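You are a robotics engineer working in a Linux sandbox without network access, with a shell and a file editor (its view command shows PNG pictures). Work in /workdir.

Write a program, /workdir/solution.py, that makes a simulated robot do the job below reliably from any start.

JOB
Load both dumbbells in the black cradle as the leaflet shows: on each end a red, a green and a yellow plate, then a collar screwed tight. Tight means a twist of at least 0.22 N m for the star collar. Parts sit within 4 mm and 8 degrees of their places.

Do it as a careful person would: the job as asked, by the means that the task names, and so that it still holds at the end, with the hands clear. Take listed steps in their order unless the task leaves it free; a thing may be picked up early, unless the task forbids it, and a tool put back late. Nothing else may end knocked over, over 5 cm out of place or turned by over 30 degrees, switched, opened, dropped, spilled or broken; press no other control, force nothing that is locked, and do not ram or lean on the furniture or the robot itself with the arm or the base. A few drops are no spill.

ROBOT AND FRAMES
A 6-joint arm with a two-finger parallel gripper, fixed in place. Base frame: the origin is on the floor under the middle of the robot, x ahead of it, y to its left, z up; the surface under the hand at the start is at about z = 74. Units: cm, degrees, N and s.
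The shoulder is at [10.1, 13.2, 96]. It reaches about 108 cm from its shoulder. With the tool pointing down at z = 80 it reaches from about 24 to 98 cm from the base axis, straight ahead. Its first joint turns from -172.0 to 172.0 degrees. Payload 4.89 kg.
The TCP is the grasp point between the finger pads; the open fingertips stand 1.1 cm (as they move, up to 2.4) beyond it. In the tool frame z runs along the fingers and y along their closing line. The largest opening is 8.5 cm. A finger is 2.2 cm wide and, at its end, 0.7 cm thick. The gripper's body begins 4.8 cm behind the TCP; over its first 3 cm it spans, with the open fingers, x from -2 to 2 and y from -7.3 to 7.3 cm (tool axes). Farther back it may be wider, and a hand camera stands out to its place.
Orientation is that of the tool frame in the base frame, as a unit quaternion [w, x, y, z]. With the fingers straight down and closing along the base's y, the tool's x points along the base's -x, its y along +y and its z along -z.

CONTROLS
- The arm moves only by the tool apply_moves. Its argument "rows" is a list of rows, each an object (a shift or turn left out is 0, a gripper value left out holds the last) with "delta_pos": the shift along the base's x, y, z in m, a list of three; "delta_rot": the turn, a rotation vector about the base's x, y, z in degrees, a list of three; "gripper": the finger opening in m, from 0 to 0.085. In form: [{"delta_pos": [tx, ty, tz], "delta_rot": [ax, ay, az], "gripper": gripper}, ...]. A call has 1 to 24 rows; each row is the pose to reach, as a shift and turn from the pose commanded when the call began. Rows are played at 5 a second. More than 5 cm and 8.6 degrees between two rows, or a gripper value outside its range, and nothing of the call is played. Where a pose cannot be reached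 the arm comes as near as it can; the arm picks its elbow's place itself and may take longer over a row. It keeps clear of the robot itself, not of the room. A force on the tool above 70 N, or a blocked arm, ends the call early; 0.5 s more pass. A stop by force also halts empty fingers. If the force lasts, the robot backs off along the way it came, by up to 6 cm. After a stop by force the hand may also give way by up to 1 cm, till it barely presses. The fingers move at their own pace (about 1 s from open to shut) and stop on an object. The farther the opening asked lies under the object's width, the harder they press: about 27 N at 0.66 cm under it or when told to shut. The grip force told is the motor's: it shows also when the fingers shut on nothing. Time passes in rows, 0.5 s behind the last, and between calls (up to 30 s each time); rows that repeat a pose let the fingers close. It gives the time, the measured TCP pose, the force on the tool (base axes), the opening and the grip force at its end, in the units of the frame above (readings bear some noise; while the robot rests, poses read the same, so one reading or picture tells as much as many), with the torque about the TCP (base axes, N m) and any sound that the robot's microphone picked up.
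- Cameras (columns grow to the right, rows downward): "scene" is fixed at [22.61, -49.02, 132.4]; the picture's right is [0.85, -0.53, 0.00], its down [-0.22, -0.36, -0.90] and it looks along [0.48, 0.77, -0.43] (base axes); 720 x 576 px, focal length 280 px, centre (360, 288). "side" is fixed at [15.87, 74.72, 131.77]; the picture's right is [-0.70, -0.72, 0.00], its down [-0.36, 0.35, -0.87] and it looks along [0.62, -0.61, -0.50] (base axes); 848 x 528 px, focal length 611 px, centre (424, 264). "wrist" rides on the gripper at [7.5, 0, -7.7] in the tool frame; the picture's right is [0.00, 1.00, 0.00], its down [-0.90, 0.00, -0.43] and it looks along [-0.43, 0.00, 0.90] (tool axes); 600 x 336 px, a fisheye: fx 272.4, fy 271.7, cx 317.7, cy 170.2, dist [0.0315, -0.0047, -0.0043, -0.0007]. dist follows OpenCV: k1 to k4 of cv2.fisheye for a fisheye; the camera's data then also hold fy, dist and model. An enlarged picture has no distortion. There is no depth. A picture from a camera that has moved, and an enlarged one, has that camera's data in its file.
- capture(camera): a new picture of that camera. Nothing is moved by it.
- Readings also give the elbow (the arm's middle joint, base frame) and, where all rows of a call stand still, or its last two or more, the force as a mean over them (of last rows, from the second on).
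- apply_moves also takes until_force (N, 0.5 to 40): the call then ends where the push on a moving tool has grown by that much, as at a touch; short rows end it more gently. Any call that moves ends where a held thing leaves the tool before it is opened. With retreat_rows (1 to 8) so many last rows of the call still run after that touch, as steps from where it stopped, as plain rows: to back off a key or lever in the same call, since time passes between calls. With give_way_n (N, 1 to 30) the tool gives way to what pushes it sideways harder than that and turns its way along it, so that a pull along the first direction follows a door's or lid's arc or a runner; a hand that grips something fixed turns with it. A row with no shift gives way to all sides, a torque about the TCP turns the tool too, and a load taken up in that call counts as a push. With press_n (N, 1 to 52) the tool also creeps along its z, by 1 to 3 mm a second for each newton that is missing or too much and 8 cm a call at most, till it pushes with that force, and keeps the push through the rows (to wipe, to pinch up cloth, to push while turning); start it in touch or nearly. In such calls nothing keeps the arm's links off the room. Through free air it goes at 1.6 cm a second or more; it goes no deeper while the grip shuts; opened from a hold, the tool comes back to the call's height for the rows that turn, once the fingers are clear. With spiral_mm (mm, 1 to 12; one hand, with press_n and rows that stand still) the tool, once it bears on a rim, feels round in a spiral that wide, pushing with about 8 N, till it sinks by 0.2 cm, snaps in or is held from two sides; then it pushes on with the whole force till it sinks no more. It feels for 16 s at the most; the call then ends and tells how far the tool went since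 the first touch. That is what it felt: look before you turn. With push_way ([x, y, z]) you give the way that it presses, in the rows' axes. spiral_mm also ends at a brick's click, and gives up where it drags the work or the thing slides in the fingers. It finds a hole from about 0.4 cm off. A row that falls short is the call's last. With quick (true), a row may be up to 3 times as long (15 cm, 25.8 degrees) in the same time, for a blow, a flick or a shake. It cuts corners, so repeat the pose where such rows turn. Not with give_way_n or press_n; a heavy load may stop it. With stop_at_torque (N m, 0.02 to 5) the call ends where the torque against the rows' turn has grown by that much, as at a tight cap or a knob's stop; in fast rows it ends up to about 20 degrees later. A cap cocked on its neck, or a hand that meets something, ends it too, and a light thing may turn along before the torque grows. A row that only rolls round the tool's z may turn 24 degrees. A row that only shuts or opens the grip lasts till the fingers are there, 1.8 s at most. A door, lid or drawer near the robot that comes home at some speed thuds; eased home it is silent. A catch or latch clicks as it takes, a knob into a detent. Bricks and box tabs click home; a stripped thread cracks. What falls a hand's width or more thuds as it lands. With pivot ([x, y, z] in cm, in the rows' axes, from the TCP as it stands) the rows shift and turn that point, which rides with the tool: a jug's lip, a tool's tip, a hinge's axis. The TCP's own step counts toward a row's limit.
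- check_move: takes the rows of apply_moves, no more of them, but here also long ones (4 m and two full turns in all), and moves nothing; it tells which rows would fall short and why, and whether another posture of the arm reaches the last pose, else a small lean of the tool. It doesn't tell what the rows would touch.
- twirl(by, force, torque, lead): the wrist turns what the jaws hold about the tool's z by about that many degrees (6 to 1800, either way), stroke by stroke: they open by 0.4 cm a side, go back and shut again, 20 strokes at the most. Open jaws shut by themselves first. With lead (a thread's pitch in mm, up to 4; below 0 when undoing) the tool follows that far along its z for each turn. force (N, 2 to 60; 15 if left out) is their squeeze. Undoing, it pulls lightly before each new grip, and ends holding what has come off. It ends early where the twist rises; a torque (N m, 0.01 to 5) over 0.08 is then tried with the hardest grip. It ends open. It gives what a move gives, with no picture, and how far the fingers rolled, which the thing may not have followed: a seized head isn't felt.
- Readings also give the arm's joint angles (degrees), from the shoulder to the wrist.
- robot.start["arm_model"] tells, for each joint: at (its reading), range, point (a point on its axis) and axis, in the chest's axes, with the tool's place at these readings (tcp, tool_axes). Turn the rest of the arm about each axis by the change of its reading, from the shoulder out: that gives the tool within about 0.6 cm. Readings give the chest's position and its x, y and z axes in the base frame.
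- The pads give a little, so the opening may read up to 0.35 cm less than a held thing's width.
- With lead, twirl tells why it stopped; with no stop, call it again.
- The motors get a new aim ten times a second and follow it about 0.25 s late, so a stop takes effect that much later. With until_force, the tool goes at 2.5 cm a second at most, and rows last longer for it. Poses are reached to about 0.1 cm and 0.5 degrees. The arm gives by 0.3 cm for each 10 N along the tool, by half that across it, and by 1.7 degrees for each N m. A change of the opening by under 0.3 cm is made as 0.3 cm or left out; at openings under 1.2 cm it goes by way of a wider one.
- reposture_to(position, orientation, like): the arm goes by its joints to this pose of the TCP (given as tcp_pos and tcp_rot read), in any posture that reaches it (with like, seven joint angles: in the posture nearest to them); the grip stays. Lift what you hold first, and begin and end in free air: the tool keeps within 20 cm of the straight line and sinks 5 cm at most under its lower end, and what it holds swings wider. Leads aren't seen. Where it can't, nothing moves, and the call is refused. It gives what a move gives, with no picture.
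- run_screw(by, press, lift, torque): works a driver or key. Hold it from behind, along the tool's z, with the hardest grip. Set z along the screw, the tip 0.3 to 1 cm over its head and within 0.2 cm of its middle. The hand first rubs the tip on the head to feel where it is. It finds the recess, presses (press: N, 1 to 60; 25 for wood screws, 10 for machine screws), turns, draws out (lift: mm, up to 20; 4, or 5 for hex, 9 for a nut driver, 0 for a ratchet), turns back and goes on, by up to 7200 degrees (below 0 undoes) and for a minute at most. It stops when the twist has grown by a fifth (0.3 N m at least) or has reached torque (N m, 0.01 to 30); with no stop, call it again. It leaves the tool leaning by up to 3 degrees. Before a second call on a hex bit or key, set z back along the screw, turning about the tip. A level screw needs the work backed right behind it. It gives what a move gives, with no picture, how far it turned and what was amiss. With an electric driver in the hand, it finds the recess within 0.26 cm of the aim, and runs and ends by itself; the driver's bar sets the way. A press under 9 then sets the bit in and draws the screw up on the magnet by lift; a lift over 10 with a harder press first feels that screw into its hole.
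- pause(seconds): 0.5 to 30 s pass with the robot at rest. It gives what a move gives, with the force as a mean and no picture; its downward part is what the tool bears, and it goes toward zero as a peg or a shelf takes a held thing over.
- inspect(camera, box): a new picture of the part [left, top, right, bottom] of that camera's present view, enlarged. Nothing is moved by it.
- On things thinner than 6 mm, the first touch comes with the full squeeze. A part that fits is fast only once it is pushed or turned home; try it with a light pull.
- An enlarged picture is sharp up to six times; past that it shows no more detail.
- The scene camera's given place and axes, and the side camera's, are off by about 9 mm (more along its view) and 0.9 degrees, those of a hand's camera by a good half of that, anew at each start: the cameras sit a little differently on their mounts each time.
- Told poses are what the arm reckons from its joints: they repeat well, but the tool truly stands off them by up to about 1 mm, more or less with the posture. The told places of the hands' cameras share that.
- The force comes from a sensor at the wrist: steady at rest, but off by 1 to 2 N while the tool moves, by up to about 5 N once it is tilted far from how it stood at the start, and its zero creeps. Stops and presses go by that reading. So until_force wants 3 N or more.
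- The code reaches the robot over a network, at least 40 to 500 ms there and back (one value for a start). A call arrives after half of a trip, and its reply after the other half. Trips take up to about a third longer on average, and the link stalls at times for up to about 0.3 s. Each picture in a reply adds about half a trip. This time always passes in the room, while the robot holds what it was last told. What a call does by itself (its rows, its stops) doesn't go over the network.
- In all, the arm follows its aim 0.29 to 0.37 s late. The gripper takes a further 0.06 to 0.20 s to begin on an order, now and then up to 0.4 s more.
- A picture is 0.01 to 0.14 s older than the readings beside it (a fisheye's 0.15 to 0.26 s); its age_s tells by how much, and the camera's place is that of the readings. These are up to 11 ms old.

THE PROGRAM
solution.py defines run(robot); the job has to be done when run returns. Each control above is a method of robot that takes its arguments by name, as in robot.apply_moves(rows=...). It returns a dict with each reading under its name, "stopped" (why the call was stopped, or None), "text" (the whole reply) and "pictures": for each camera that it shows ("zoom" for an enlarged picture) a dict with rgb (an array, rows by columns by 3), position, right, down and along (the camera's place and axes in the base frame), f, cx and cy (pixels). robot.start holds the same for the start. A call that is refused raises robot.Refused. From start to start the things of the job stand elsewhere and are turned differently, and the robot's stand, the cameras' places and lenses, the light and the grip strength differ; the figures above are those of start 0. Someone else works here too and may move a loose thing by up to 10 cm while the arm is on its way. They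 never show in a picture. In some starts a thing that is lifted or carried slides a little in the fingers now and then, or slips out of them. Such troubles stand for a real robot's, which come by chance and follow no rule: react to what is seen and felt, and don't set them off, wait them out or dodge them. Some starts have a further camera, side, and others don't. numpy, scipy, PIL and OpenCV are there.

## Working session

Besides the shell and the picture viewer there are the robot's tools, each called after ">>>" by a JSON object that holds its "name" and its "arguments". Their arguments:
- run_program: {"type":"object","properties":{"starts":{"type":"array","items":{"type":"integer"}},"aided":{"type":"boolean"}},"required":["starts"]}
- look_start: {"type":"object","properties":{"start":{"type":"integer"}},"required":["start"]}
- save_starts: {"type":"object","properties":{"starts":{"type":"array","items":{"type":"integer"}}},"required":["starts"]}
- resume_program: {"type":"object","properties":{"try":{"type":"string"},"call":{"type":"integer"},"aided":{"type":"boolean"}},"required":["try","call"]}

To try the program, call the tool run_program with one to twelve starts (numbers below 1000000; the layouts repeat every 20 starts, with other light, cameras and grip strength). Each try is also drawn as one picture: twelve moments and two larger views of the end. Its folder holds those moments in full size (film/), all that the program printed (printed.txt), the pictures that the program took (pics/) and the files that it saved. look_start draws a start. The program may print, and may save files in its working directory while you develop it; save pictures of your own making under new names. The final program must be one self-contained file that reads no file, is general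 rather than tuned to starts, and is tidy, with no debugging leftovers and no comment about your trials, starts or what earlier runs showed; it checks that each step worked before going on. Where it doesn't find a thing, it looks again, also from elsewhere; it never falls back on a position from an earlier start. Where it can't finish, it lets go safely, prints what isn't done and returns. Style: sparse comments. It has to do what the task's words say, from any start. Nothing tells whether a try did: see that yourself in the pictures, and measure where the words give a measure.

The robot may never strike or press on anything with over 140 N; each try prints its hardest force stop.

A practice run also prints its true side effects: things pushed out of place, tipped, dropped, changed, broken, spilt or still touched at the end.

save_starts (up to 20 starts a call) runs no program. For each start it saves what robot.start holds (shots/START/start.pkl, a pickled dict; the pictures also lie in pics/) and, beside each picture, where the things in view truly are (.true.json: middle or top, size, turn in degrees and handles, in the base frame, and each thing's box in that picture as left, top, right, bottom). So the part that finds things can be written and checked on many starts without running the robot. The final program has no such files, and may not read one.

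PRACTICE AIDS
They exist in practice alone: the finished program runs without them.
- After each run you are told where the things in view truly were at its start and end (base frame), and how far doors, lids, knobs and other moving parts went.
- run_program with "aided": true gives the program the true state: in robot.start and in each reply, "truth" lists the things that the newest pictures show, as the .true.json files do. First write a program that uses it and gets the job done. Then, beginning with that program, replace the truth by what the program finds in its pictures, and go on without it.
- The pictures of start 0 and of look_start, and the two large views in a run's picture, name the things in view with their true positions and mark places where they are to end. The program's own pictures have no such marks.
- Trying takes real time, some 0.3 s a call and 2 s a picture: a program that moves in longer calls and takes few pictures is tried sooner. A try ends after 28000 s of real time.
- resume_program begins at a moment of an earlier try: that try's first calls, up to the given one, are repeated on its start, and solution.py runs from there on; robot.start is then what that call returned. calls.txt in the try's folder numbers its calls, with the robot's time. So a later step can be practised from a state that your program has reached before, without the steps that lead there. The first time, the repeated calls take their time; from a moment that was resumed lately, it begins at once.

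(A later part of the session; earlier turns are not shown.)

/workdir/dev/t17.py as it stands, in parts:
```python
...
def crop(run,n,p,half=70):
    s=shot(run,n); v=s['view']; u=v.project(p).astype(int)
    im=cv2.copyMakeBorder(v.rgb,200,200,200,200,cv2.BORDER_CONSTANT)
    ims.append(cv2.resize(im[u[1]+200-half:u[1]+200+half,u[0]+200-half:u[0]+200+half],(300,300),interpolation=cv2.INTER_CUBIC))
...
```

>>> {"name": "run_program", "arguments": {"starts": [97,98,99,100,101,102,103,104,105,106,107,108]}}

```text
start 97: the program ran to its end; ended at 1841 s after 804 calls; force stops 0; side effects: none; picture: runs/046_start97/film.png
truly, at the start (base frame, cm): dumbbell bar middle [55.6, 27.3, 76.1], turned 173.0 degrees; large red plate middle [76.5, 39.1, 80.3], turned 0.0 degrees; medium green plate middle [76.5, 43.5, 79.6], turned 0.0 degrees; small yellow plate middle [76.5, 34.7, 78.6], turned 0.0 degrees; large red plate middle [76.5, 21.5, 80.3], turned 0.0 degrees; medium green plate middle [76.5, 30.3, 79.6], turned 0.0 degrees; small yellow plate middle [76.5, 25.9, 78.6], turned 0.0 degrees; dumbbell bar middle [50.1, -18.5, 76.1], turned 90.0 degrees; large red plate middle [76.5, -26.3, 80.3], turned 0.0 degrees; medium green plate middle [76.5, -21.9, 79.6], turned 0.0 degrees; small yellow plate middle [76.5, -17.5, 78.6], turned 0.0 degrees; large red plate middle [76.5, -30.7, 80.3], turned 0.0 degrees; medium green plate middle [76.5, -35.1, 79.6], turned 0.0 degrees; small yellow plate middle [76.5, -39.5, 78.6], turned 0.0 degrees; star collar middle [77.1, -11.1, 74.9], turned -12.0 degrees; star collar middle [51.6, 5.3, 74.9], turned 23.0 degrees
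truly, at the end (base frame, cm): dumbbell bar middle [62.0, 1.9, 84.5], turned 0.0 degrees; large red plate middle [61.9, 9.4, 84.4], turned 0.0 degrees; medium green plate middle [62.0, 10.7, 84.4], turned 180.0 degrees; small yellow plate middle [62.0, 11.9, 84.4], turned 180.0 degrees; large red plate middle [75.9, 9.5, 84.4], turned -180.0 degrees; medium green plate middle [75.9, 10.9, 84.4], turned -180.0 degrees; small yellow plate middle [75.9, 12.1, 84.4], turned -180.0 degrees; dumbbell bar middle [76.0, 2.0, 84.5], turned -180.0 degrees; large red plate middle [75.9, -5.5, 84.5], turned 180.0 degrees; medium green plate middle [75.9, -6.8, 84.5], turned 180.0 degrees; small yellow plate middle [75.9, -8.0, 84.5], turned 180.0 degrees; large red plate middle [61.9, -5.6, 84.5], turned 180.0 degrees; medium green plate middle [61.9, -7.0, 84.5], turned 180.0 degrees; small yellow plate middle [61.9, -8.2, 84.5], turned 180.0 degrees; star collar middle [76.0, -9.5, 84.5], turned 0.0 degrees; star collar middle [62.0, 13.4, 84.5], turned 0.0 degrees
Both dumbbells are loaded; their collars were tightened with 0.39, 0.36, 0.43, 0.38 N m.

start 98: the program ran to its end; ended at 2003 s after 930 calls; force stops 0; side effects: none; picture: runs/046_start98/film.png
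truly, at the start (base frame, cm): dumbbell bar middle [65.1, 27.9, 76.1], turned 173.0 degrees; large red plate middle [86.5, 39.1, 80.3], turned 0.0 degrees; medium green plate middle [86.5, 43.5, 79.6], turned 0.0 degrees; small yellow plate middle [86.5, 34.7, 78.6], turned 0.0 degrees; large red plate middle [86.5, 21.5, 80.3], turned 0.0 degrees; medium green plate middle [86.5, 30.3, 79.6], turned 0.0 degrees; small yellow plate middle [86.5, 25.9, 78.6], turned 0.0 degrees; dumbbell bar middle [60.3, -27.8, 76.1], turned 96.0 degrees; large red plate middle [86.5, -26.3, 80.3], turned 0.0 degrees; medium green plate middle [86.5, -21.9, 79.6], turned 0.0 degrees; small yellow plate middle [86.5, -17.5, 78.6], turned 0.0 degrees; large red plate middle [86.5, -30.7, 80.3], turned 0.0 degrees; medium green plate middle [86.5, -35.1, 79.6], turned 0.0 degrees; small yellow plate middle [86.5, -39.5, 78.6], turned 0.0 degrees; star collar middle [75.8, -18.4, 74.9], turned -11.0 degrees; star collar middle [83.0, 14.5, 74.9], turned -151.0 degrees
truly, at the end (base frame, cm): dumbbell bar middle [72.0, 1.8, 84.5], turned 0.0 degrees; large red plate middle [72.0, 9.3, 84.4], turned 180.0 degrees; medium green plate middle [72.0, 10.7, 84.4], turned 180.0 degrees; small yellow plate middle [72.0, 11.9, 84.4], turned 180.0 degrees; large red plate middle [86.0, 9.4, 84.4], turned 0.0 degrees; medium green plate middle [86.0, 10.7, 84.4], turned 0.0 degrees; small yellow plate middle [86.0, 11.9, 84.4], turned 180.0 degrees; dumbbell bar middle [86.0, 1.9, 84.5], turned 0.0 degrees; large red plate middle [85.9, -5.6, 84.5], turned 180.0 degrees; medium green plate middle [85.9, -7.0, 84.5], turned 180.0 degrees; small yellow plate middle [85.9, -8.2, 84.5], turned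 180.0 degrees; large red plate middle [72.0, -5.7, 84.4], turned 0.0 degrees; medium green plate middle [72.0, -7.0, 84.4], turned 0.0 degrees; small yellow plate middle [72.0, -8.2, 84.4], turned -180.0 degrees; star collar middle [72.0, -9.7, 84.5], turned -180.0 degrees; star collar middle [86.0, -9.6, 84.5], turned -180.0 degrees
Setback in load_plate: stopped in row 6: the held thing left the tool; the commanded pose is now the measured one.
Both dumbbells are loaded; their collars were tightened with 0.32, 0.37, 0.32, 0.35 N m.

start 99: the program ran to its end; ended at 2601 s after 1055 calls; force stops 0; side effects: none; picture: runs/046_start99/film.png
truly, at the start (base frame, cm): dumbbell bar middle [66.3, 35.6, 76.1], turned 179.0 degrees; large red plate middle [86.5, 44.1, 80.3], turned 0.0 degrees; medium green plate middle [86.5, 48.5, 79.6], turned 0.0 degrees; small yellow plate middle [86.5, 39.7, 78.6], turned 0.0 degrees; large red plate middle [86.5, 26.5, 80.3], turned 0.0 degrees; medium green plate middle [86.5, 35.3, 79.6], turned 0.0 degrees; small yellow plate middle [86.5, 30.9, 78.6], turned 0.0 degrees; dumbbell bar middle [63.4, -14.5, 76.1], turned 74.0 degrees; large red plate middle [86.5, -21.3, 80.3], turned 0.0 degrees; medium green plate middle [86.5, -16.9, 79.6], turned 0.0 degrees; small yellow plate middle [86.5, -12.5, 78.6], turned 0.0 degrees; large red plate middle [86.5, -25.7, 80.3], turned 0.0 degrees; medium green plate middle [86.5, -30.1, 79.6], turned 0.0 degrees; small yellow plate middle [86.5, -34.5, 78.6], turned 0.0 degrees; star collar middle [90.4, -5.8, 74.9], turned 49.0 degrees; star collar middle [60.8, 17.5, 74.9], turned -10.0 degrees
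truly, at the end (base frame, cm): dumbbell bar middle [86.0, 6.8, 84.5], turned 0.0 degrees; large red plate middle [72.0, 14.4, 84.4], turned 0.0 degrees; medium green plate middle [72.0, 15.7, 84.4], turned 0.0 degrees; small yellow plate middle [72.0, 16.9, 84.4], turned 0.0 degrees; large red plate middle [86.0, 14.3, 84.4], turned 0.0 degrees; medium green plate middle [86.0, 15.6, 84.4], turned 0.0 degrees; small yellow plate middle [86.0, 16.8, 84.4], turned 0.0 degrees; dumbbell bar middle [72.0, 6.9, 84.5], turned 0.0 degrees; large red plate middle [86.0, -0.7, 84.4], turned 0.0 degrees; medium green plate middle [86.0, -2.1, 84.4], turned 0.0 degrees; small yellow plate middle [86.0, -3.3, 84.4], turned 0.0 degrees; large red plate middle [72.0, -0.6, 84.4], turned 0.0 degrees; medium green plate middle [72.0, -2.0, 84.4], turned 0.0 degrees; small yellow plate middle [72.0, -3.2, 84.4], turned 0.0 degrees; star collar middle [72.0, 18.4, 84.5], turned 0.0 degrees; star collar middle [72.0, -4.6, 84.5], turned 0.0 degrees
Setback in load_plate: stopped in row 6: the held thing left the tool; the commanded pose is now the measured one.
Setback in load_plate: stopped in row 5: the held thing left the tool; the commanded pose is now the measured one.
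Setback in mount_collar: a collar has been moved.
Both dumbbells are loaded; their collars were tightened with 0.33, 0.34, 0.33, 0.33 N m.

start 100: the program ran to its end; ended at 2081 s after 962 calls; force stops 0; side effects: none; picture: runs/046_start100/film.png
truly, at the start (base frame, cm): dumbbell bar middle [60.5, 36.4, 76.1], turned -173.0 degrees; large red plate middle [86.5, 44.1, 80.3], turned 0.0 degrees; medium green plate middle [86.5, 48.5, 79.6], turned 0.0 degrees; small yellow plate middle [86.5, 39.7, 78.6], turned 0.0 degrees; large red plate middle [86.5, 26.5, 80.3], turned 0.0 degrees; medium green plate middle [86.5, 35.3, 79.6], turned 0.0 degrees; small yellow plate middle [86.5, 30.9, 78.6], turned 0.0 degrees; dumbbell bar middle [70.7, -17.1, 76.1], turned 81.0 degrees; large red plate middle [86.5, -21.3, 80.3], turned 0.0 degrees; medium green plate middle [86.5, -16.9, 79.6], turned 0.0 degrees; small yellow plate middle [86.5, -12.5, 78.6], turned 0.0 degrees; large red plate middle [86.5, -25.7, 80.3], turned 0.0 degrees; medium green plate middle [86.5, -30.1, 79.6], turned 0.0 degrees; small yellow plate middle [86.5, -34.5, 78.6], turned 0.0 degrees; star collar middle [92.3, -1.7, 74.9], turned 178.0 degrees; star collar middle [67.2, 16.0, 74.9], turned 65.0 degrees
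truly, at the end (base frame, cm): dumbbell bar middle [72.0, 6.8, 84.5], turned 180.0 degrees; large red plate middle [71.9, 14.3, 84.5], turned 180.0 degrees; medium green plate middle [71.9, 15.7, 84.5], turned 180.0 degrees; small yellow plate middle [71.9, 16.9, 84.5], turned 180.0 degrees; large red plate middle [85.9, 14.3, 84.5], turned 180.0 degrees; medium green plate middle [85.9, 15.6, 84.5], turned 180.0 degrees; small yellow plate middle [85.9, 16.8, 84.5], turned 180.0 degrees; dumbbell bar middle [86.0, 6.8, 84.5], turned -180.0 degrees; large red plate middle [85.9, -0.7, 84.5], turned -180.0 degrees; medium green plate middle [85.9, -2.1, 84.5], turned -180.0 degrees; small yellow plate middle [85.9, -3.3, 84.5], turned -180.0 degrees; large red plate middle [71.9, -0.7, 84.5], turned -180.0 degrees; medium green plate middle [71.9, -2.0, 84.5], turned -180.0 degrees; small yellow plate middle [71.9, -3.2, 84.5], turned -180.0 degrees; star collar middle [72.0, 18.3, 84.5], turned 0.0 degrees; star collar middle [72.0, -4.7, 84.5], turned 0.0 degrees
Both dumbbells are loaded; their collars were tightened with 0.32, 0.38, 0.37, 0.43 N m.

start 101: the program ran to its end; ended at 2142 s after 1050 calls; force stops 0; side effects: none; picture: runs/046_start101/film.png
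truly, at the start (base frame, cm): dumbbell bar middle [57.3, 17.6, 76.1], turned -177.0 degrees; large red plate middle [81.5, 29.1, 80.3], turned 0.0 degrees; medium green plate middle [81.5, 33.5, 79.6], turned 0.0 degrees; small yellow plate middle [81.5, 24.7, 78.6], turned 0.0 degrees; large red plate middle [81.5, 11.5, 80.3], turned 0.0 degrees; medium green plate middle [81.5, 20.3, 79.6], turned 0.0 degrees; small yellow plate middle [81.5, 15.9, 78.6], turned 0.0 degrees; dumbbell bar middle [68.3, -31.6, 76.1], turned 100.0 degrees; large red plate middle [81.5, -36.3, 80.3], turned 0.0 degrees; medium green plate middle [81.5, -31.9, 79.6], turned 0.0 degrees; small yellow plate middle [81.5, -27.5, 78.6], turned 0.0 degrees; large red plate middle [81.5, -40.7, 80.3], turned 0.0 degrees; medium green plate middle [81.5, -45.1, 79.6], turned 0.0 degrees; small yellow plate middle [81.5, -49.5, 78.6], turned 0.0 degrees; star collar middle [56.3, -7.7, 74.9], turned 145.0 degrees; star collar middle [76.9, 5.0, 74.9], turned -80.0 degrees
truly, at the end (base frame, cm): dumbbell bar middle [67.0, -8.2, 84.5], turned 0.0 degrees; large red plate middle [67.0, -0.7, 84.4], turned 0.0 degrees; medium green plate middle [67.0, 0.7, 84.4], turned 0.0 degrees; small yellow plate middle [67.0, 1.9, 84.4], turned 0.0 degrees; large red plate middle [81.0, -0.7, 84.4], turned 180.0 degrees; medium green plate middle [81.0, 0.7, 84.4], turned 0.0 degrees; small yellow plate middle [81.0, 1.9, 84.4], turned 180.0 degrees; dumbbell bar middle [81.0, -8.2, 84.5], turned 180.0 degrees; large red plate middle [80.9, -15.7, 84.5], turned 180.0 degrees; medium green plate middle [80.9, -17.0, 84.5], turned 180.0 degrees; small yellow plate middle [80.9, -18.2, 84.5], turned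 180.0 degrees; large red plate middle [66.9, -15.7, 84.4], turned 0.0 degrees; medium green plate middle [67.0, -17.0, 84.4], turned 0.0 degrees; small yellow plate middle [67.0, -18.2, 84.4], turned 0.0 degrees; star collar middle [67.0, 3.3, 84.5], turned 0.0 degrees; star collar middle [81.0, -19.7, 84.5], turned 0.0 degrees
Both dumbbells are loaded; their collars were tightened with 0.38, 0.42, 0.37, 0.39 N m.

start 102: the program ran to its end; ended at 2076 s after 976 calls; force stops 0; side effects: none; picture: runs/046_start102/film.png
truly, at the start (base frame, cm): dumbbell bar middle [51.6, 11.1, 76.1], turned 170.0 degrees; large red plate middle [76.5, 29.1, 80.3], turned 0.0 degrees; medium green plate middle [76.5, 33.5, 79.6], turned 0.0 degrees; small yellow plate middle [76.5, 24.7, 78.6], turned 0.0 degrees; large red plate middle [76.5, 11.5, 80.3], turned 0.0 degrees; medium green plate middle [76.5, 20.3, 79.6], turned 0.0 degrees; small yellow plate middle [76.5, 15.9, 78.6], turned 0.0 degrees; dumbbell bar middle [54.5, -40.5, 76.1], turned 98.0 degrees; large red plate middle [76.5, -36.3, 80.3], turned 0.0 degrees; medium green plate middle [76.5, -31.9, 79.6], turned 0.0 degrees; small yellow plate middle [76.5, -27.5, 78.6], turned 0.0 degrees; large red plate middle [76.5, -40.7, 80.3], turned 0.0 degrees; medium green plate middle [76.5, -45.1, 79.6], turned 0.0 degrees; small yellow plate middle [76.5, -49.5, 78.6], turned 0.0 degrees; star collar middle [80.8, -18.8, 74.9], turned 83.0 degrees; star collar middle [66.1, 5.9, 74.9], turned 104.0 degrees
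truly, at the end (base frame, cm): dumbbell bar middle [76.0, -8.3, 84.5], turned 0.0 degrees; large red plate middle [61.9, -0.6, 84.5], turned 180.0 degrees; medium green plate middle [61.9, 0.7, 84.5], turned 180.0 degrees; small yellow plate middle [61.9, 1.9, 84.5], turned 180.0 degrees; large red plate middle [76.0, -0.8, 84.4], turned 0.0 degrees; medium green plate middle [76.0, 0.6, 84.4], turned 0.0 degrees; small yellow plate middle [76.0, 1.8, 84.4], turned 0.0 degrees; dumbbell bar middle [62.0, -8.1, 84.5], turned 180.0 degrees; large red plate middle [76.0, -15.8, 84.4], turned 0.0 degrees; medium green plate middle [76.0, -17.1, 84.4], turned 0.0 degrees; small yellow plate middle [76.0, -18.3, 84.4], turned 0.0 degrees; large red plate middle [62.0, -15.6, 84.5], turned 180.0 degrees; medium green plate middle [62.0, -16.9, 84.5], turned 180.0 degrees; small yellow plate middle [62.0, -18.1, 84.5], turned -180.0 degrees; star collar middle [76.0, 3.2, 84.5], turned 0.0 degrees; star collar middle [76.0, -19.8, 84.5], turned 0.0 degrees
Setback in bring_out_collar: a collar has been moved.
Both dumbbells are loaded; their collars were tightened with 0.37, 0.41, 0.41, 0.41 N m.

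start 103: the program ran to its end; ended at 2051 s after 956 calls; force stops 0; side effects: none; picture: runs/046_start103/film.png
truly, at the start (base frame, cm): dumbbell bar middle [57.7, 27.5, 76.1], turned -177.0 degrees; large red plate middle [76.5, 34.1, 80.3], turned 0.0 degrees; medium green plate middle [76.5, 38.5, 79.6], turned 0.0 degrees; small yellow plate middle [76.5, 29.7, 78.6], turned 0.0 degrees; large red plate middle [76.5, 16.5, 80.3], turned 0.0 degrees; medium green plate middle [76.5, 25.3, 79.6], turned 0.0 degrees; small yellow plate middle [76.5, 20.9, 78.6], turned 0.0 degrees; dumbbell bar middle [55.4, -34.8, 76.1], turned 113.0 degrees; large red plate middle [76.5, -31.3, 80.3], turned 0.0 degrees; medium green plate middle [76.5, -26.9, 79.6], turned 0.0 degrees; small yellow plate middle [76.5, -22.5, 78.6], turned 0.0 degrees; large red plate middle [76.5, -35.7, 80.3], turned 0.0 degrees; medium green plate middle [76.5, -40.1, 79.6], turned 0.0 degrees; small yellow plate middle [76.5, -44.5, 78.6], turned 0.0 degrees; star collar middle [76.0, -14.8, 74.9], turned -154.0 degrees; star collar middle [65.7, 31.3, 74.9], turned 15.0 degrees
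truly, at the end (base frame, cm): dumbbell bar middle [76.0, -3.2, 84.5], turned 0.0 degrees; large red plate middle [62.0, 4.5, 84.4], turned 0.0 degrees; medium green plate middle [62.0, 5.8, 84.4], turned 0.0 degrees; small yellow plate middle [62.0, 7.0, 84.4], turned 0.0 degrees; large red plate middle [76.0, 4.3, 84.4], turned 0.0 degrees; medium green plate middle [76.0, 5.7, 84.4], turned 0.0 degrees; small yellow plate middle [76.0, 6.9, 84.4], turned 0.0 degrees; dumbbell bar middle [62.0, -3.0, 84.5], turned 0.0 degrees; large red plate middle [75.9, -10.7, 84.4], turned 0.0 degrees; medium green plate middle [76.0, -12.0, 84.4], turned 0.0 degrees; small yellow plate middle [76.0, -13.2, 84.4], turned 0.0 degrees; large red plate middle [62.0, -10.5, 84.4], turned 0.0 degrees; medium green plate middle [62.0, -11.9, 84.4], turned 0.0 degrees; small yellow plate middle [62.0, -13.1, 84.4], turned 0.0 degrees; star collar middle [62.0, -14.5, 84.5], turned -180.0 degrees; star collar middle [76.0, 8.3, 84.5], turned 0.0 degrees
Setback in load_plate: stopped in row 6: the held thing left the tool; the commanded pose is now the measured one.
Setback in mount_collar: stopped in row 5: the held thing left the tool; the commanded pose is now the measured one.
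Both dumbbells are loaded; their collars were tightened with 0.42, 0.44, 0.35, 0.36 N m.

start 104: the program ran to its end; ended at 2166 s after 919 calls; force stops 0; side effects: none; picture: runs/046_start104/film.png
truly, at the start (base frame, cm): dumbbell bar middle [63.3, 30.7, 76.1], turned 173.0 degrees; large red plate middle [86.5, 44.1, 80.3], turned 0.0 degrees; medium green plate middle [86.5, 48.5, 79.6], turned 0.0 degrees; small yellow plate middle [86.5, 39.7, 78.6], turned 0.0 degrees; large red plate middle [86.5, 26.5, 80.3], turned 0.0 degrees; medium green plate middle [86.5, 35.3, 79.6], turned 0.0 degrees; small yellow plate middle [86.5, 30.9, 78.6], turned 0.0 degrees; dumbbell bar middle [64.7, -20.4, 76.1], turned 87.0 degrees; large red plate middle [86.5, -21.3, 80.3], turned 0.0 degrees; medium green plate middle [86.5, -16.9, 79.6], turned 0.0 degrees; small yellow plate middle [86.5, -12.5, 78.6], turned 0.0 degrees; large red plate middle [86.5, -25.7, 80.3], turned 0.0 degrees; medium green plate middle [86.5, -30.1, 79.6], turned 0.0 degrees; small yellow plate middle [86.5, -34.5, 78.6], turned 0.0 degrees; star collar middle [62.1, 1.2, 74.9], turned 178.0 degrees; star collar middle [74.4, 24.9, 74.9], turned 175.0 degrees
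truly, at the end (base frame, cm): dumbbell bar middle [72.0, 6.8, 84.5], turned 0.0 degrees; large red plate middle [72.0, 14.3, 84.4], turned 180.0 degrees; medium green plate middle [72.0, 15.7, 84.4], turned 0.0 degrees; small yellow plate middle [72.0, 16.9, 84.4], turned 0.0 degrees; large red plate middle [85.9, 14.3, 84.4], turned 180.0 degrees; medium green plate middle [85.9, 15.6, 84.4], turned 180.0 degrees; small yellow plate middle [85.9, 16.8, 84.4], turned 180.0 degrees; dumbbell bar middle [86.0, 6.8, 84.5], turned 180.0 degrees; large red plate middle [85.9, -0.7, 84.4], turned 180.0 degrees; medium green plate middle [85.9, -2.1, 84.4], turned -180.0 degrees; small yellow plate middle [85.9, -3.3, 84.5], turned -180.0 degrees; large red plate middle [72.0, -0.7, 84.4], turned 0.0 degrees; medium green plate middle [72.0, -2.0, 84.4], turned -180.0 degrees; small yellow plate middle [72.0, -3.2, 84.4], turned 0.0 degrees; star collar middle [72.0, -4.7, 84.5], turned -180.0 degrees; star collar middle [72.0, 18.3, 84.5], turned 0.0 degrees
Setback in load_plate: stopped in row 6: the held thing left the tool; the commanded pose is now the measured one.
Both dumbbells are loaded; their collars were tightened with 0.34, 0.37, 0.38, 0.42 N m.

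start 105: the program ran to its end; ended at 2096 s after 911 calls; force stops 0; side effects: none; picture: runs/046_start105/film.png
truly, at the start (base frame, cm): dumbbell bar middle [62.5, 31.8, 76.1], turned -176.0 degrees; large red plate middle [81.5, 39.1, 80.3], turned 0.0 degrees; medium green plate middle [81.5, 43.5, 79.6], turned 0.0 degrees; small yellow plate middle [81.5, 34.7, 78.6], turned 0.0 degrees; large red plate middle [81.5, 21.5, 80.3], turned 0.0 degrees; medium green plate middle [81.5, 30.3, 79.6], turned 0.0 degrees; small yellow plate middle [81.5, 25.9, 78.6], turned 0.0 degrees; dumbbell bar middle [54.9, -25.4, 76.1], turned 92.0 degrees; large red plate middle [81.5, -26.3, 80.3], turned 0.0 degrees; medium green plate middle [81.5, -21.9, 79.6], turned 0.0 degrees; small yellow plate middle [81.5, -17.5, 78.6], turned 0.0 degrees; large red plate middle [81.5, -30.7, 80.3], turned 0.0 degrees; medium green plate middle [81.5, -35.1, 79.6], turned 0.0 degrees; small yellow plate middle [81.5, -39.5, 78.6], turned 0.0 degrees; star collar middle [62.7, -11.4, 74.9], turned 175.0 degrees; star collar middle [71.0, 20.9, 74.9], turned -86.0 degrees
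truly, at the end (base frame, cm): dumbbell bar middle [81.0, 1.9, 84.5], turned 0.0 degrees; large red plate middle [67.0, 9.4, 84.4], turned -180.0 degrees; medium green plate middle [67.0, 10.7, 84.4], turned 0.0 degrees; small yellow plate middle [67.0, 11.9, 84.4], turned 0.0 degrees; large red plate middle [81.0, 9.4, 84.5], turned 0.0 degrees; medium green plate middle [81.0, 10.7, 84.5], turned 0.0 degrees; small yellow plate middle [81.0, 11.9, 84.5], turned 0.0 degrees; dumbbell bar middle [67.0, 1.9, 84.5], turned 0.0 degrees; large red plate middle [81.0, -5.6, 84.4], turned 0.0 degrees; medium green plate middle [80.9, -7.0, 84.4], turned 0.0 degrees; small yellow plate middle [80.9, -8.2, 84.4], turned 0.0 degrees; large red plate middle [67.0, -5.6, 84.4], turned -180.0 degrees; medium green plate middle [67.0, -6.9, 84.4], turned -180.0 degrees; small yellow plate middle [67.0, -8.1, 84.4], turned -180.0 degrees; star collar middle [67.0, -9.6, 84.5], turned 0.0 degrees; star collar middle [81.0, 13.4, 84.5], turned 180.0 degrees
Setback in lay_bar: a bar has been moved.
Both dumbbells are loaded; their collars were tightened with 0.32, 0.41, 0.36, 0.34 N m.

start 106: the program ran to its end; ended at 2136 s after 1007 calls; force stops 0; side effects: none; picture: runs/046_start106/film.png
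truly, at the start (base frame, cm): dumbbell bar middle [70.0, 31.8, 76.1], turned 176.0 degrees; large red plate middle [91.5, 39.1, 80.3], turned 0.0 degrees; medium green plate middle [91.5, 43.5, 79.6], turned 0.0 degrees; small yellow plate middle [91.5, 34.7, 78.6], turned 0.0 degrees; large red plate middle [91.5, 21.5, 80.3], turned 0.0 degrees; medium green plate middle [91.5, 30.3, 79.6], turned 0.0 degrees; small yellow plate middle [91.5, 25.9, 78.6], turned 0.0 degrees; dumbbell bar middle [70.4, -23.9, 76.1], turned 92.0 degrees; large red plate middle [91.5, -26.3, 80.3], turned 0.0 degrees; medium green plate middle [91.5, -21.9, 79.6], turned 0.0 degrees; small yellow plate middle [91.5, -17.5, 78.6], turned 0.0 degrees; large red plate middle [91.5, -30.7, 80.3], turned 0.0 degrees; medium green plate middle [91.5, -35.1, 79.6], turned 0.0 degrees; small yellow plate middle [91.5, -39.5, 78.6], turned 0.0 degrees; star collar middle [97.4, -9.9, 74.9], turned 130.0 degrees; star collar middle [95.7, 13.4, 74.9], turned 56.0 degrees
truly, at the end (base frame, cm): dumbbell bar middle [77.0, 1.8, 84.5], turned 0.0 degrees; large red plate middle [77.0, 9.3, 84.4], turned 0.0 degrees; medium green plate middle [77.0, 10.6, 84.4], turned 0.0 degrees; small yellow plate middle [77.0, 11.8, 84.4], turned 0.0 degrees; large red plate middle [91.0, 9.2, 84.4], turned 0.0 degrees; medium green plate middle [91.0, 10.6, 84.4], turned 0.0 degrees; small yellow plate middle [91.0, 11.8, 84.4], turned 0.0 degrees; dumbbell bar middle [91.0, 1.7, 84.5], turned 0.0 degrees; large red plate middle [91.0, -5.7, 84.4], turned 0.0 degrees; medium green plate middle [91.0, -7.1, 84.4], turned 0.0 degrees; small yellow plate middle [91.0, -8.3, 84.4], turned 0.0 degrees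; large red plate middle [77.0, -5.7, 84.4], turned 0.0 degrees; medium green plate middle [77.0, -7.1, 84.4], turned 0.0 degrees; small yellow plate middle [77.0, -8.3, 84.4], turned 0.0 degrees; star collar middle [77.0, -9.7, 84.5], turned -180.0 degrees; star collar middle [91.0, 13.2, 84.5], turned -180.0 degrees
Both dumbbells are loaded; their collars were tightened with 0.32, 0.37, 0.38, 0.33 N m.

start 107: the program ran to its end; ended at 2478 s after 982 calls; force stops 0; side effects: none; picture: runs/046_start107/film.png
truly, at the start (base frame, cm): dumbbell bar middle [65.6, 14.2, 76.1], turned 159.0 degrees; large red plate middle [86.5, 29.1, 80.3], turned 0.0 degrees; medium green plate middle [86.5, 33.5, 79.6], turned 0.0 degrees; small yellow plate middle [86.5, 24.7, 78.6], turned 0.0 degrees; large red plate middle [86.5, 11.5, 80.3], turned 0.0 degrees; medium green plate middle [86.5, 20.3, 79.6], turned 0.0 degrees; small yellow plate middle [86.5, 15.9, 78.6], turned 0.0 degrees; dumbbell bar middle [65.2, -35.7, 76.1], turned 88.0 degrees; large red plate middle [86.5, -36.3, 80.3], turned 0.0 degrees; medium green plate middle [86.5, -31.9, 79.6], turned 0.0 degrees; small yellow plate middle [86.5, -27.5, 78.6], turned 0.0 degrees; large red plate middle [86.5, -40.7, 80.3], turned 0.0 degrees; medium green plate middle [86.5, -45.1, 79.6], turned 0.0 degrees; small yellow plate middle [86.5, -49.5, 78.6], turned 0.0 degrees; star collar middle [59.4, -12.2, 74.9], turned -30.0 degrees; star collar middle [84.3, 4.9, 74.9], turned 163.0 degrees
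truly, at the end (base frame, cm): dumbbell bar middle [72.0, -8.1, 84.5], turned 0.0 degrees; large red plate middle [72.0, -0.6, 84.4], turned 0.0 degrees; medium green plate middle [72.0, 0.8, 84.4], turned 0.0 degrees; small yellow plate middle [71.9, -18.1, 84.5], turned 0.0 degrees; large red plate middle [86.0, -0.6, 84.4], turned 180.0 degrees; medium green plate middle [86.0, 0.7, 84.4], turned 180.0 degrees; small yellow plate middle [86.0, -18.2, 84.4], turned -180.0 degrees; dumbbell bar middle [86.0, -8.1, 84.5], turned 180.0 degrees; large red plate middle [86.0, -15.6, 84.4], turned -180.0 degrees; medium green plate middle [86.0, -17.0, 84.4], turned -180.0 degrees; small yellow plate middle [86.0, 1.9, 84.4], turned 0.0 degrees; large red plate middle [71.9, -15.6, 84.5], turned 0.0 degrees; medium green plate middle [71.9, -16.9, 84.5], turned 0.0 degrees; small yellow plate middle [72.0, 2.0, 84.5], turned 0.0 degrees; star collar middle [72.0, -19.6, 84.5], turned 180.0 degrees; star collar middle [72.0, 3.4, 84.5], turned 180.0 degrees
Both dumbbells are loaded; their collars were tightened with 0.35, 0.36, 0.36, 0.43 N m.

start 108: the program ran to its end; ended at 2078 s after 948 calls; force stops 0; side effects: none; picture: runs/046_start108/film.png
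truly, at the start (base frame, cm): dumbbell bar middle [71.5, 22.5, 76.1], turned -165.0 degrees; large red plate middle [86.5, 29.1, 80.3], turned 0.0 degrees; medium green plate middle [86.5, 33.5, 79.6], turned 0.0 degrees; small yellow plate middle [86.5, 24.7, 78.6], turned 0.0 degrees; large red plate middle [86.5, 11.5, 80.3], turned 0.0 degrees; medium green plate middle [86.5, 20.3, 79.6], turned 0.0 degrees; small yellow plate middle [86.5, 15.9, 78.6], turned 0.0 degrees; dumbbell bar middle [63.6, -30.7, 76.1], turned 101.0 degrees; large red plate middle [86.5, -36.3, 80.3], turned 0.0 degrees; medium green plate middle [86.5, -31.9, 79.6], turned 0.0 degrees; small yellow plate middle [86.5, -27.5, 78.6], turned 0.0 degrees; large red plate middle [86.5, -40.7, 80.3], turned 0.0 degrees; medium green plate middle [86.5, -45.1, 79.6], turned 0.0 degrees; small yellow plate middle [86.5, -49.5, 78.6], turned 0.0 degrees; star collar middle [74.5, -21.0, 74.9], turned 33.0 degrees; star collar middle [57.8, -0.3, 74.9], turned -39.0 degrees
truly, at the end (base frame, cm): dumbbell bar middle [86.0, -8.2, 84.5], turned 0.0 degrees; large red plate middle [72.0, -0.7, 84.4], turned 0.0 degrees; medium green plate middle [72.0, 0.7, 84.4], turned 0.0 degrees; small yellow plate middle [72.0, 1.9, 84.4], turned 0.0 degrees; large red plate middle [86.0, -0.7, 84.4], turned 0.0 degrees; medium green plate middle [86.0, 0.7, 84.4], turned 0.0 degrees; small yellow plate middle [86.0, 1.8, 84.4], turned 0.0 degrees; dumbbell bar middle [72.0, -8.2, 84.5], turned 0.0 degrees; large red plate middle [86.0, -15.7, 84.4], turned 0.0 degrees; medium green plate middle [86.0, -17.0, 84.4], turned 0.0 degrees; small yellow plate middle [86.0, -18.2, 84.4], turned 0.0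 degrees; large red plate middle [72.0, -15.7, 84.4], turned 0.0 degrees; medium green plate middle [71.9, -17.0, 84.4], turned 0.0 degrees; small yellow plate middle [71.9, -18.2, 84.4], turned 0.0 degrees; star collar middle [72.0, 3.3, 84.5], turned 180.0 degrees; star collar middle [72.0, -19.7, 84.5], turned 0.0 degrees
Both dumbbells are loaded; their collars were tightened with 0.42, 0.35, 0.39, 0.35 N m.
```

```bash
cd /workdir && cmp solution.py final_046.py && echo same && ls runs | tail -15 && ls runs/046_start97 runs/046_start97/film
```

```text
same
043_start218
044_start201
045_start206
046_start100
046_start101
046_start102
046_start103
046_start104
046_start105
046_start106
046_start107
046_start108
046_start97
046_start98
046_start99
runs/046_start97:
calls.txt
film
film.png
pics
printed.txt
solution.py

runs/046_start97/film:
00_0s.png
01_55s.png
02_108s.png
03_172s.png
04_277s.png
05_436s.png
06_603s.png
07_789s.png
08_977s.png
09_1211s.png
10_1499s.png
11_1841s.png
```

View /workdir/runs/046_start97/film.png

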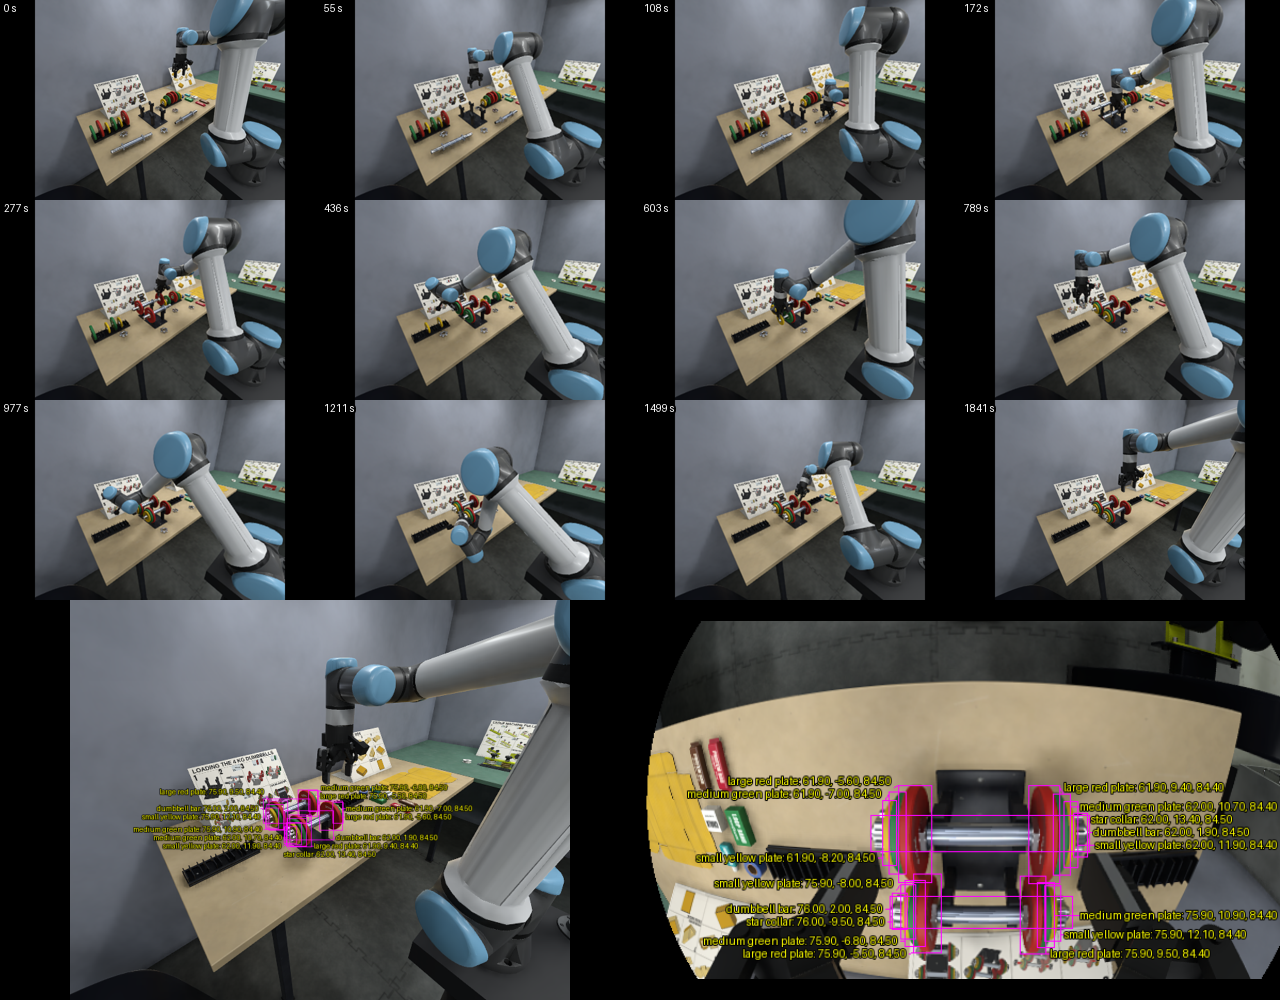

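```bash
cd /workdir && python3 -c "
from PIL import Image
import glob
for k in range(97,109):
    im=Image.open(f'runs/046_start{k}/film.png'); print(k, im.size, sorted(glob.glob(f'runs/046_start{k}/film/*'))[-1])
"; tail -5 runs/046_start97/printed.txt
```

```text
97 (1280, 1000) runs/046_start97/film/11_1841s.png
98 (1280, 1000) runs/046_start98/film/11_2003s.png
99 (1280, 1000) runs/046_start99/film/11_2601s.png
100 (1280, 1000) runs/046_start100/film/11_2081s.png
101 (1280, 1000) runs/046_start101/film/11_2142s.png
102 (1280, 1000) runs/046_start102/film/11_2076s.png
103 (1280, 1000) runs/046_start103/film/11_2051s.png
104 (1280, 1000) runs/046_start104/film/11_2166s.png
105 (1280, 1000) runs/046_start105/film/11_2096s.png
106 (1280, 1000) runs/046_start106/film/11_2136s.png
107 (1280, 1000) runs/046_start107/film/11_2478s.png
108 (1280, 1000) runs/046_start108/film/11_2078s.png
Both dumbbells are loaded; their collars were tightened with 0.39, 0.36, 0.43, 0.38 N m.
```

```bash
cd /workdir && python3 -c "
from PIL import Image, ImageDraw
import glob
W,H=600,336
M=Image.new('RGB',(W*3,H*4))
for i,k in enumerate(range(97,109)):
    f=sorted(glob.glob(f'runs/046_start{k}/pics/*wrist*.png'), key=lambda s:int(s.split('/')[-1].split('_')[0]))[-1]
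    print(k,f)
    im=Image.open(f).convert('RGB').resize((W,H))
    ImageDraw.Draw(im).text((5,5),str(k),fill=(255,255,0))
    M.paste(im,((i%3)*W,(i//3)*H))
M.save('/tmp/end046.png')
"
```

```text
97 runs/046_start97/pics/767_wrist.png
98 runs/046_start98/pics/810_wrist.png
99 runs/046_start99/pics/930_wrist.png
100 runs/046_start100/pics/847_wrist.png
101 runs/046_start101/pics/841_wrist.png
102 runs/046_start102/pics/895_wrist.png
103 runs/046_start103/pics/865_wrist.png
104 runs/046_start104/pics/826_wrist.png
105 runs/046_start105/pics/809_wrist.png
106 runs/046_start106/pics/893_wrist.png
107 runs/046_start107/pics/868_wrist.png
108 runs/046_start108/pics/837_wrist.png
```

View /tmp/end046.png

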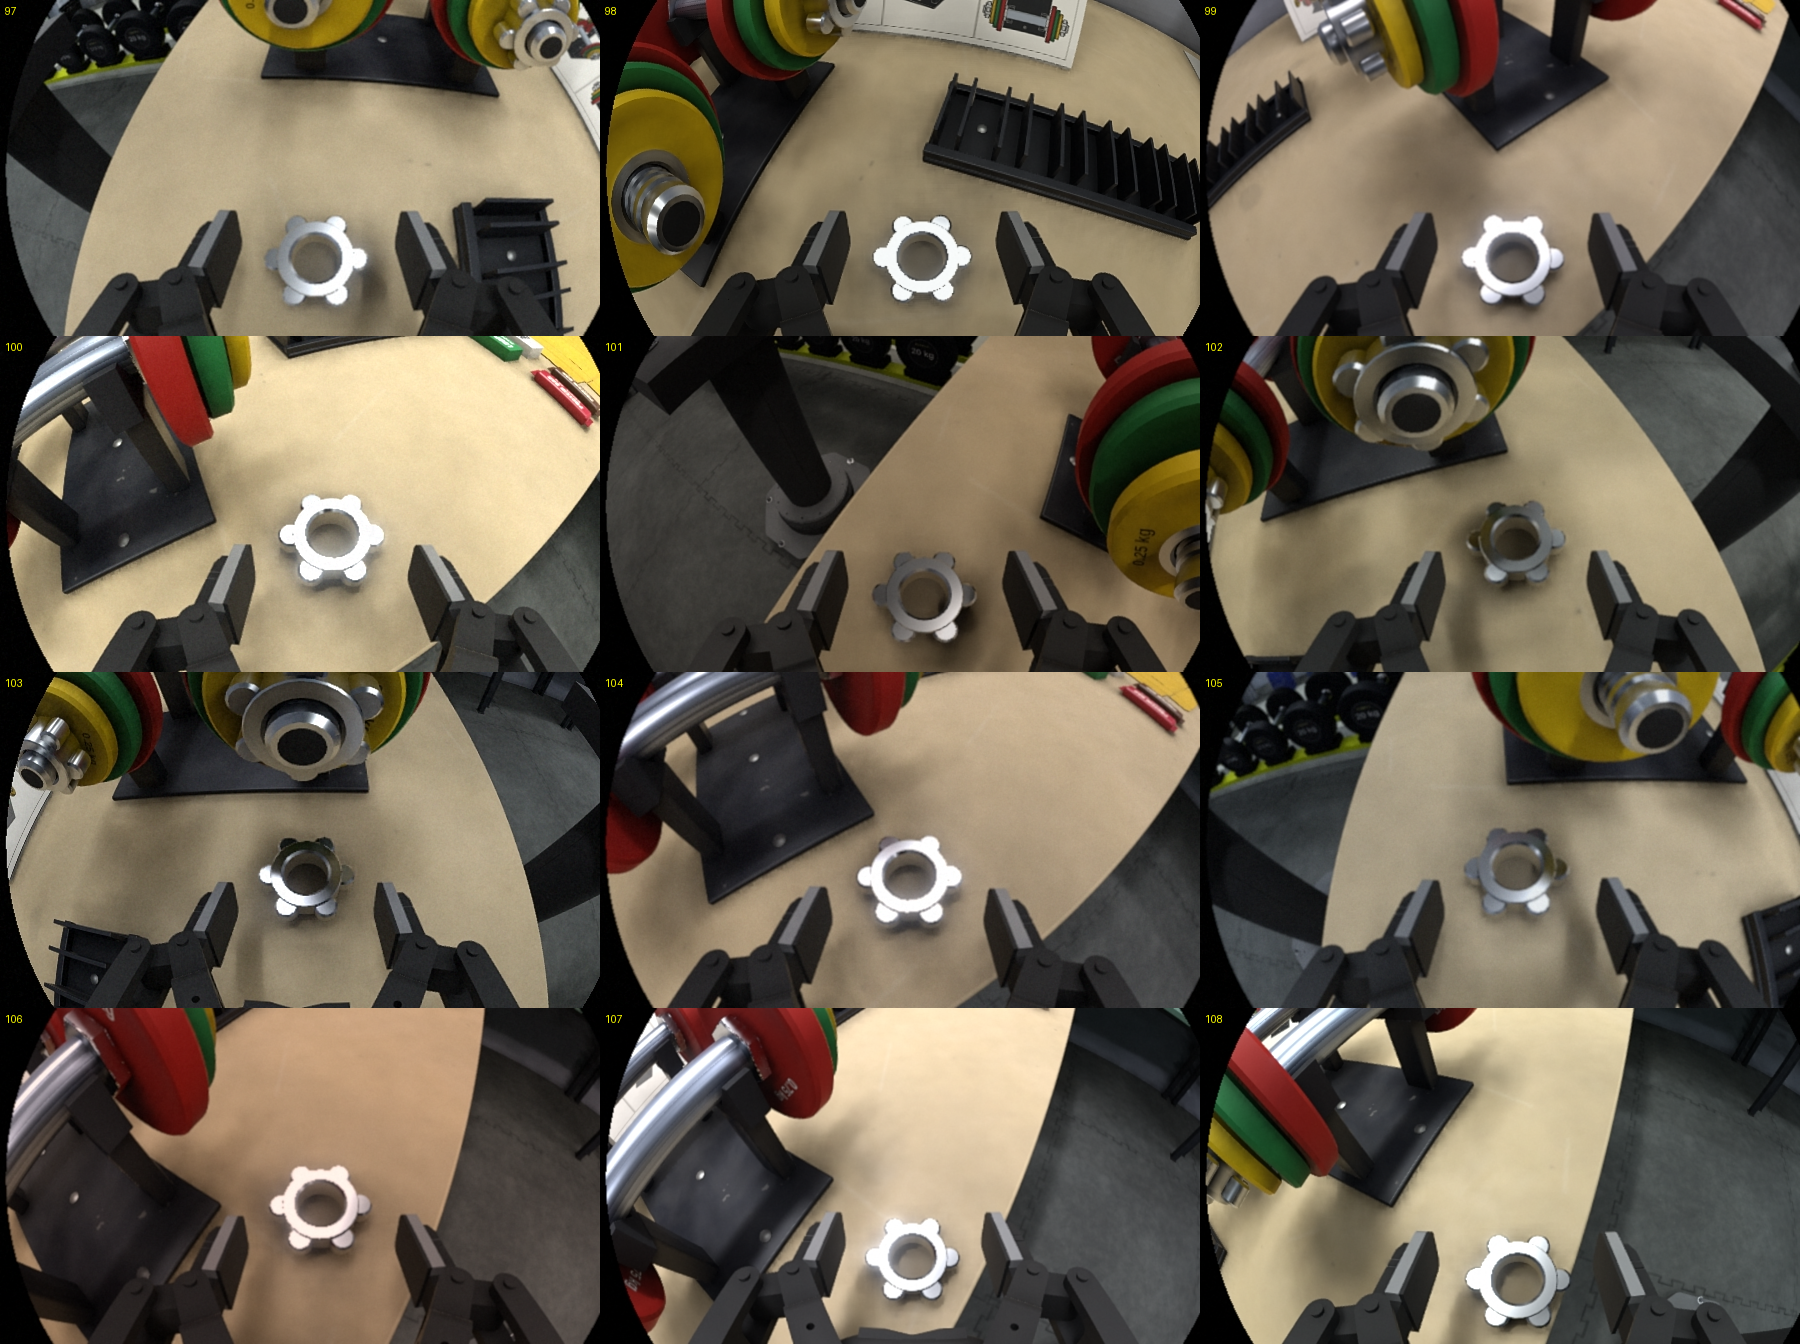

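```bash
cd /workdir && cat > dev/endmont.py <<'E'
import sys
from PIL import Image, ImageDraw
run=sys.argv[1]; ks=[int(a) for a in sys.argv[2:]]
for part in range(0,len(ks),6):
    W,H=960,600
    M=Image.new('RGB',(W*2,H*3))
    for i,k in enumerate(ks[part:part+6]):
        im=Image.open(f'runs/{run}_start{k}/film.png').convert('RGB').crop((640,600,1280,1000)).resize((W,H),Image.LANCZOS)
        ImageDraw.Draw(im).text((5,5),str(k),fill=(255,255,255))
        M.paste(im,((i%2)*W,(i//2)*H))
    M.save(f'/tmp/end{run}_{part//6}.png')
E
python3 dev/endmont.py 046 97 98 99 100 101 102 103 104 105 106 107 108
```

```text
(no output)
```

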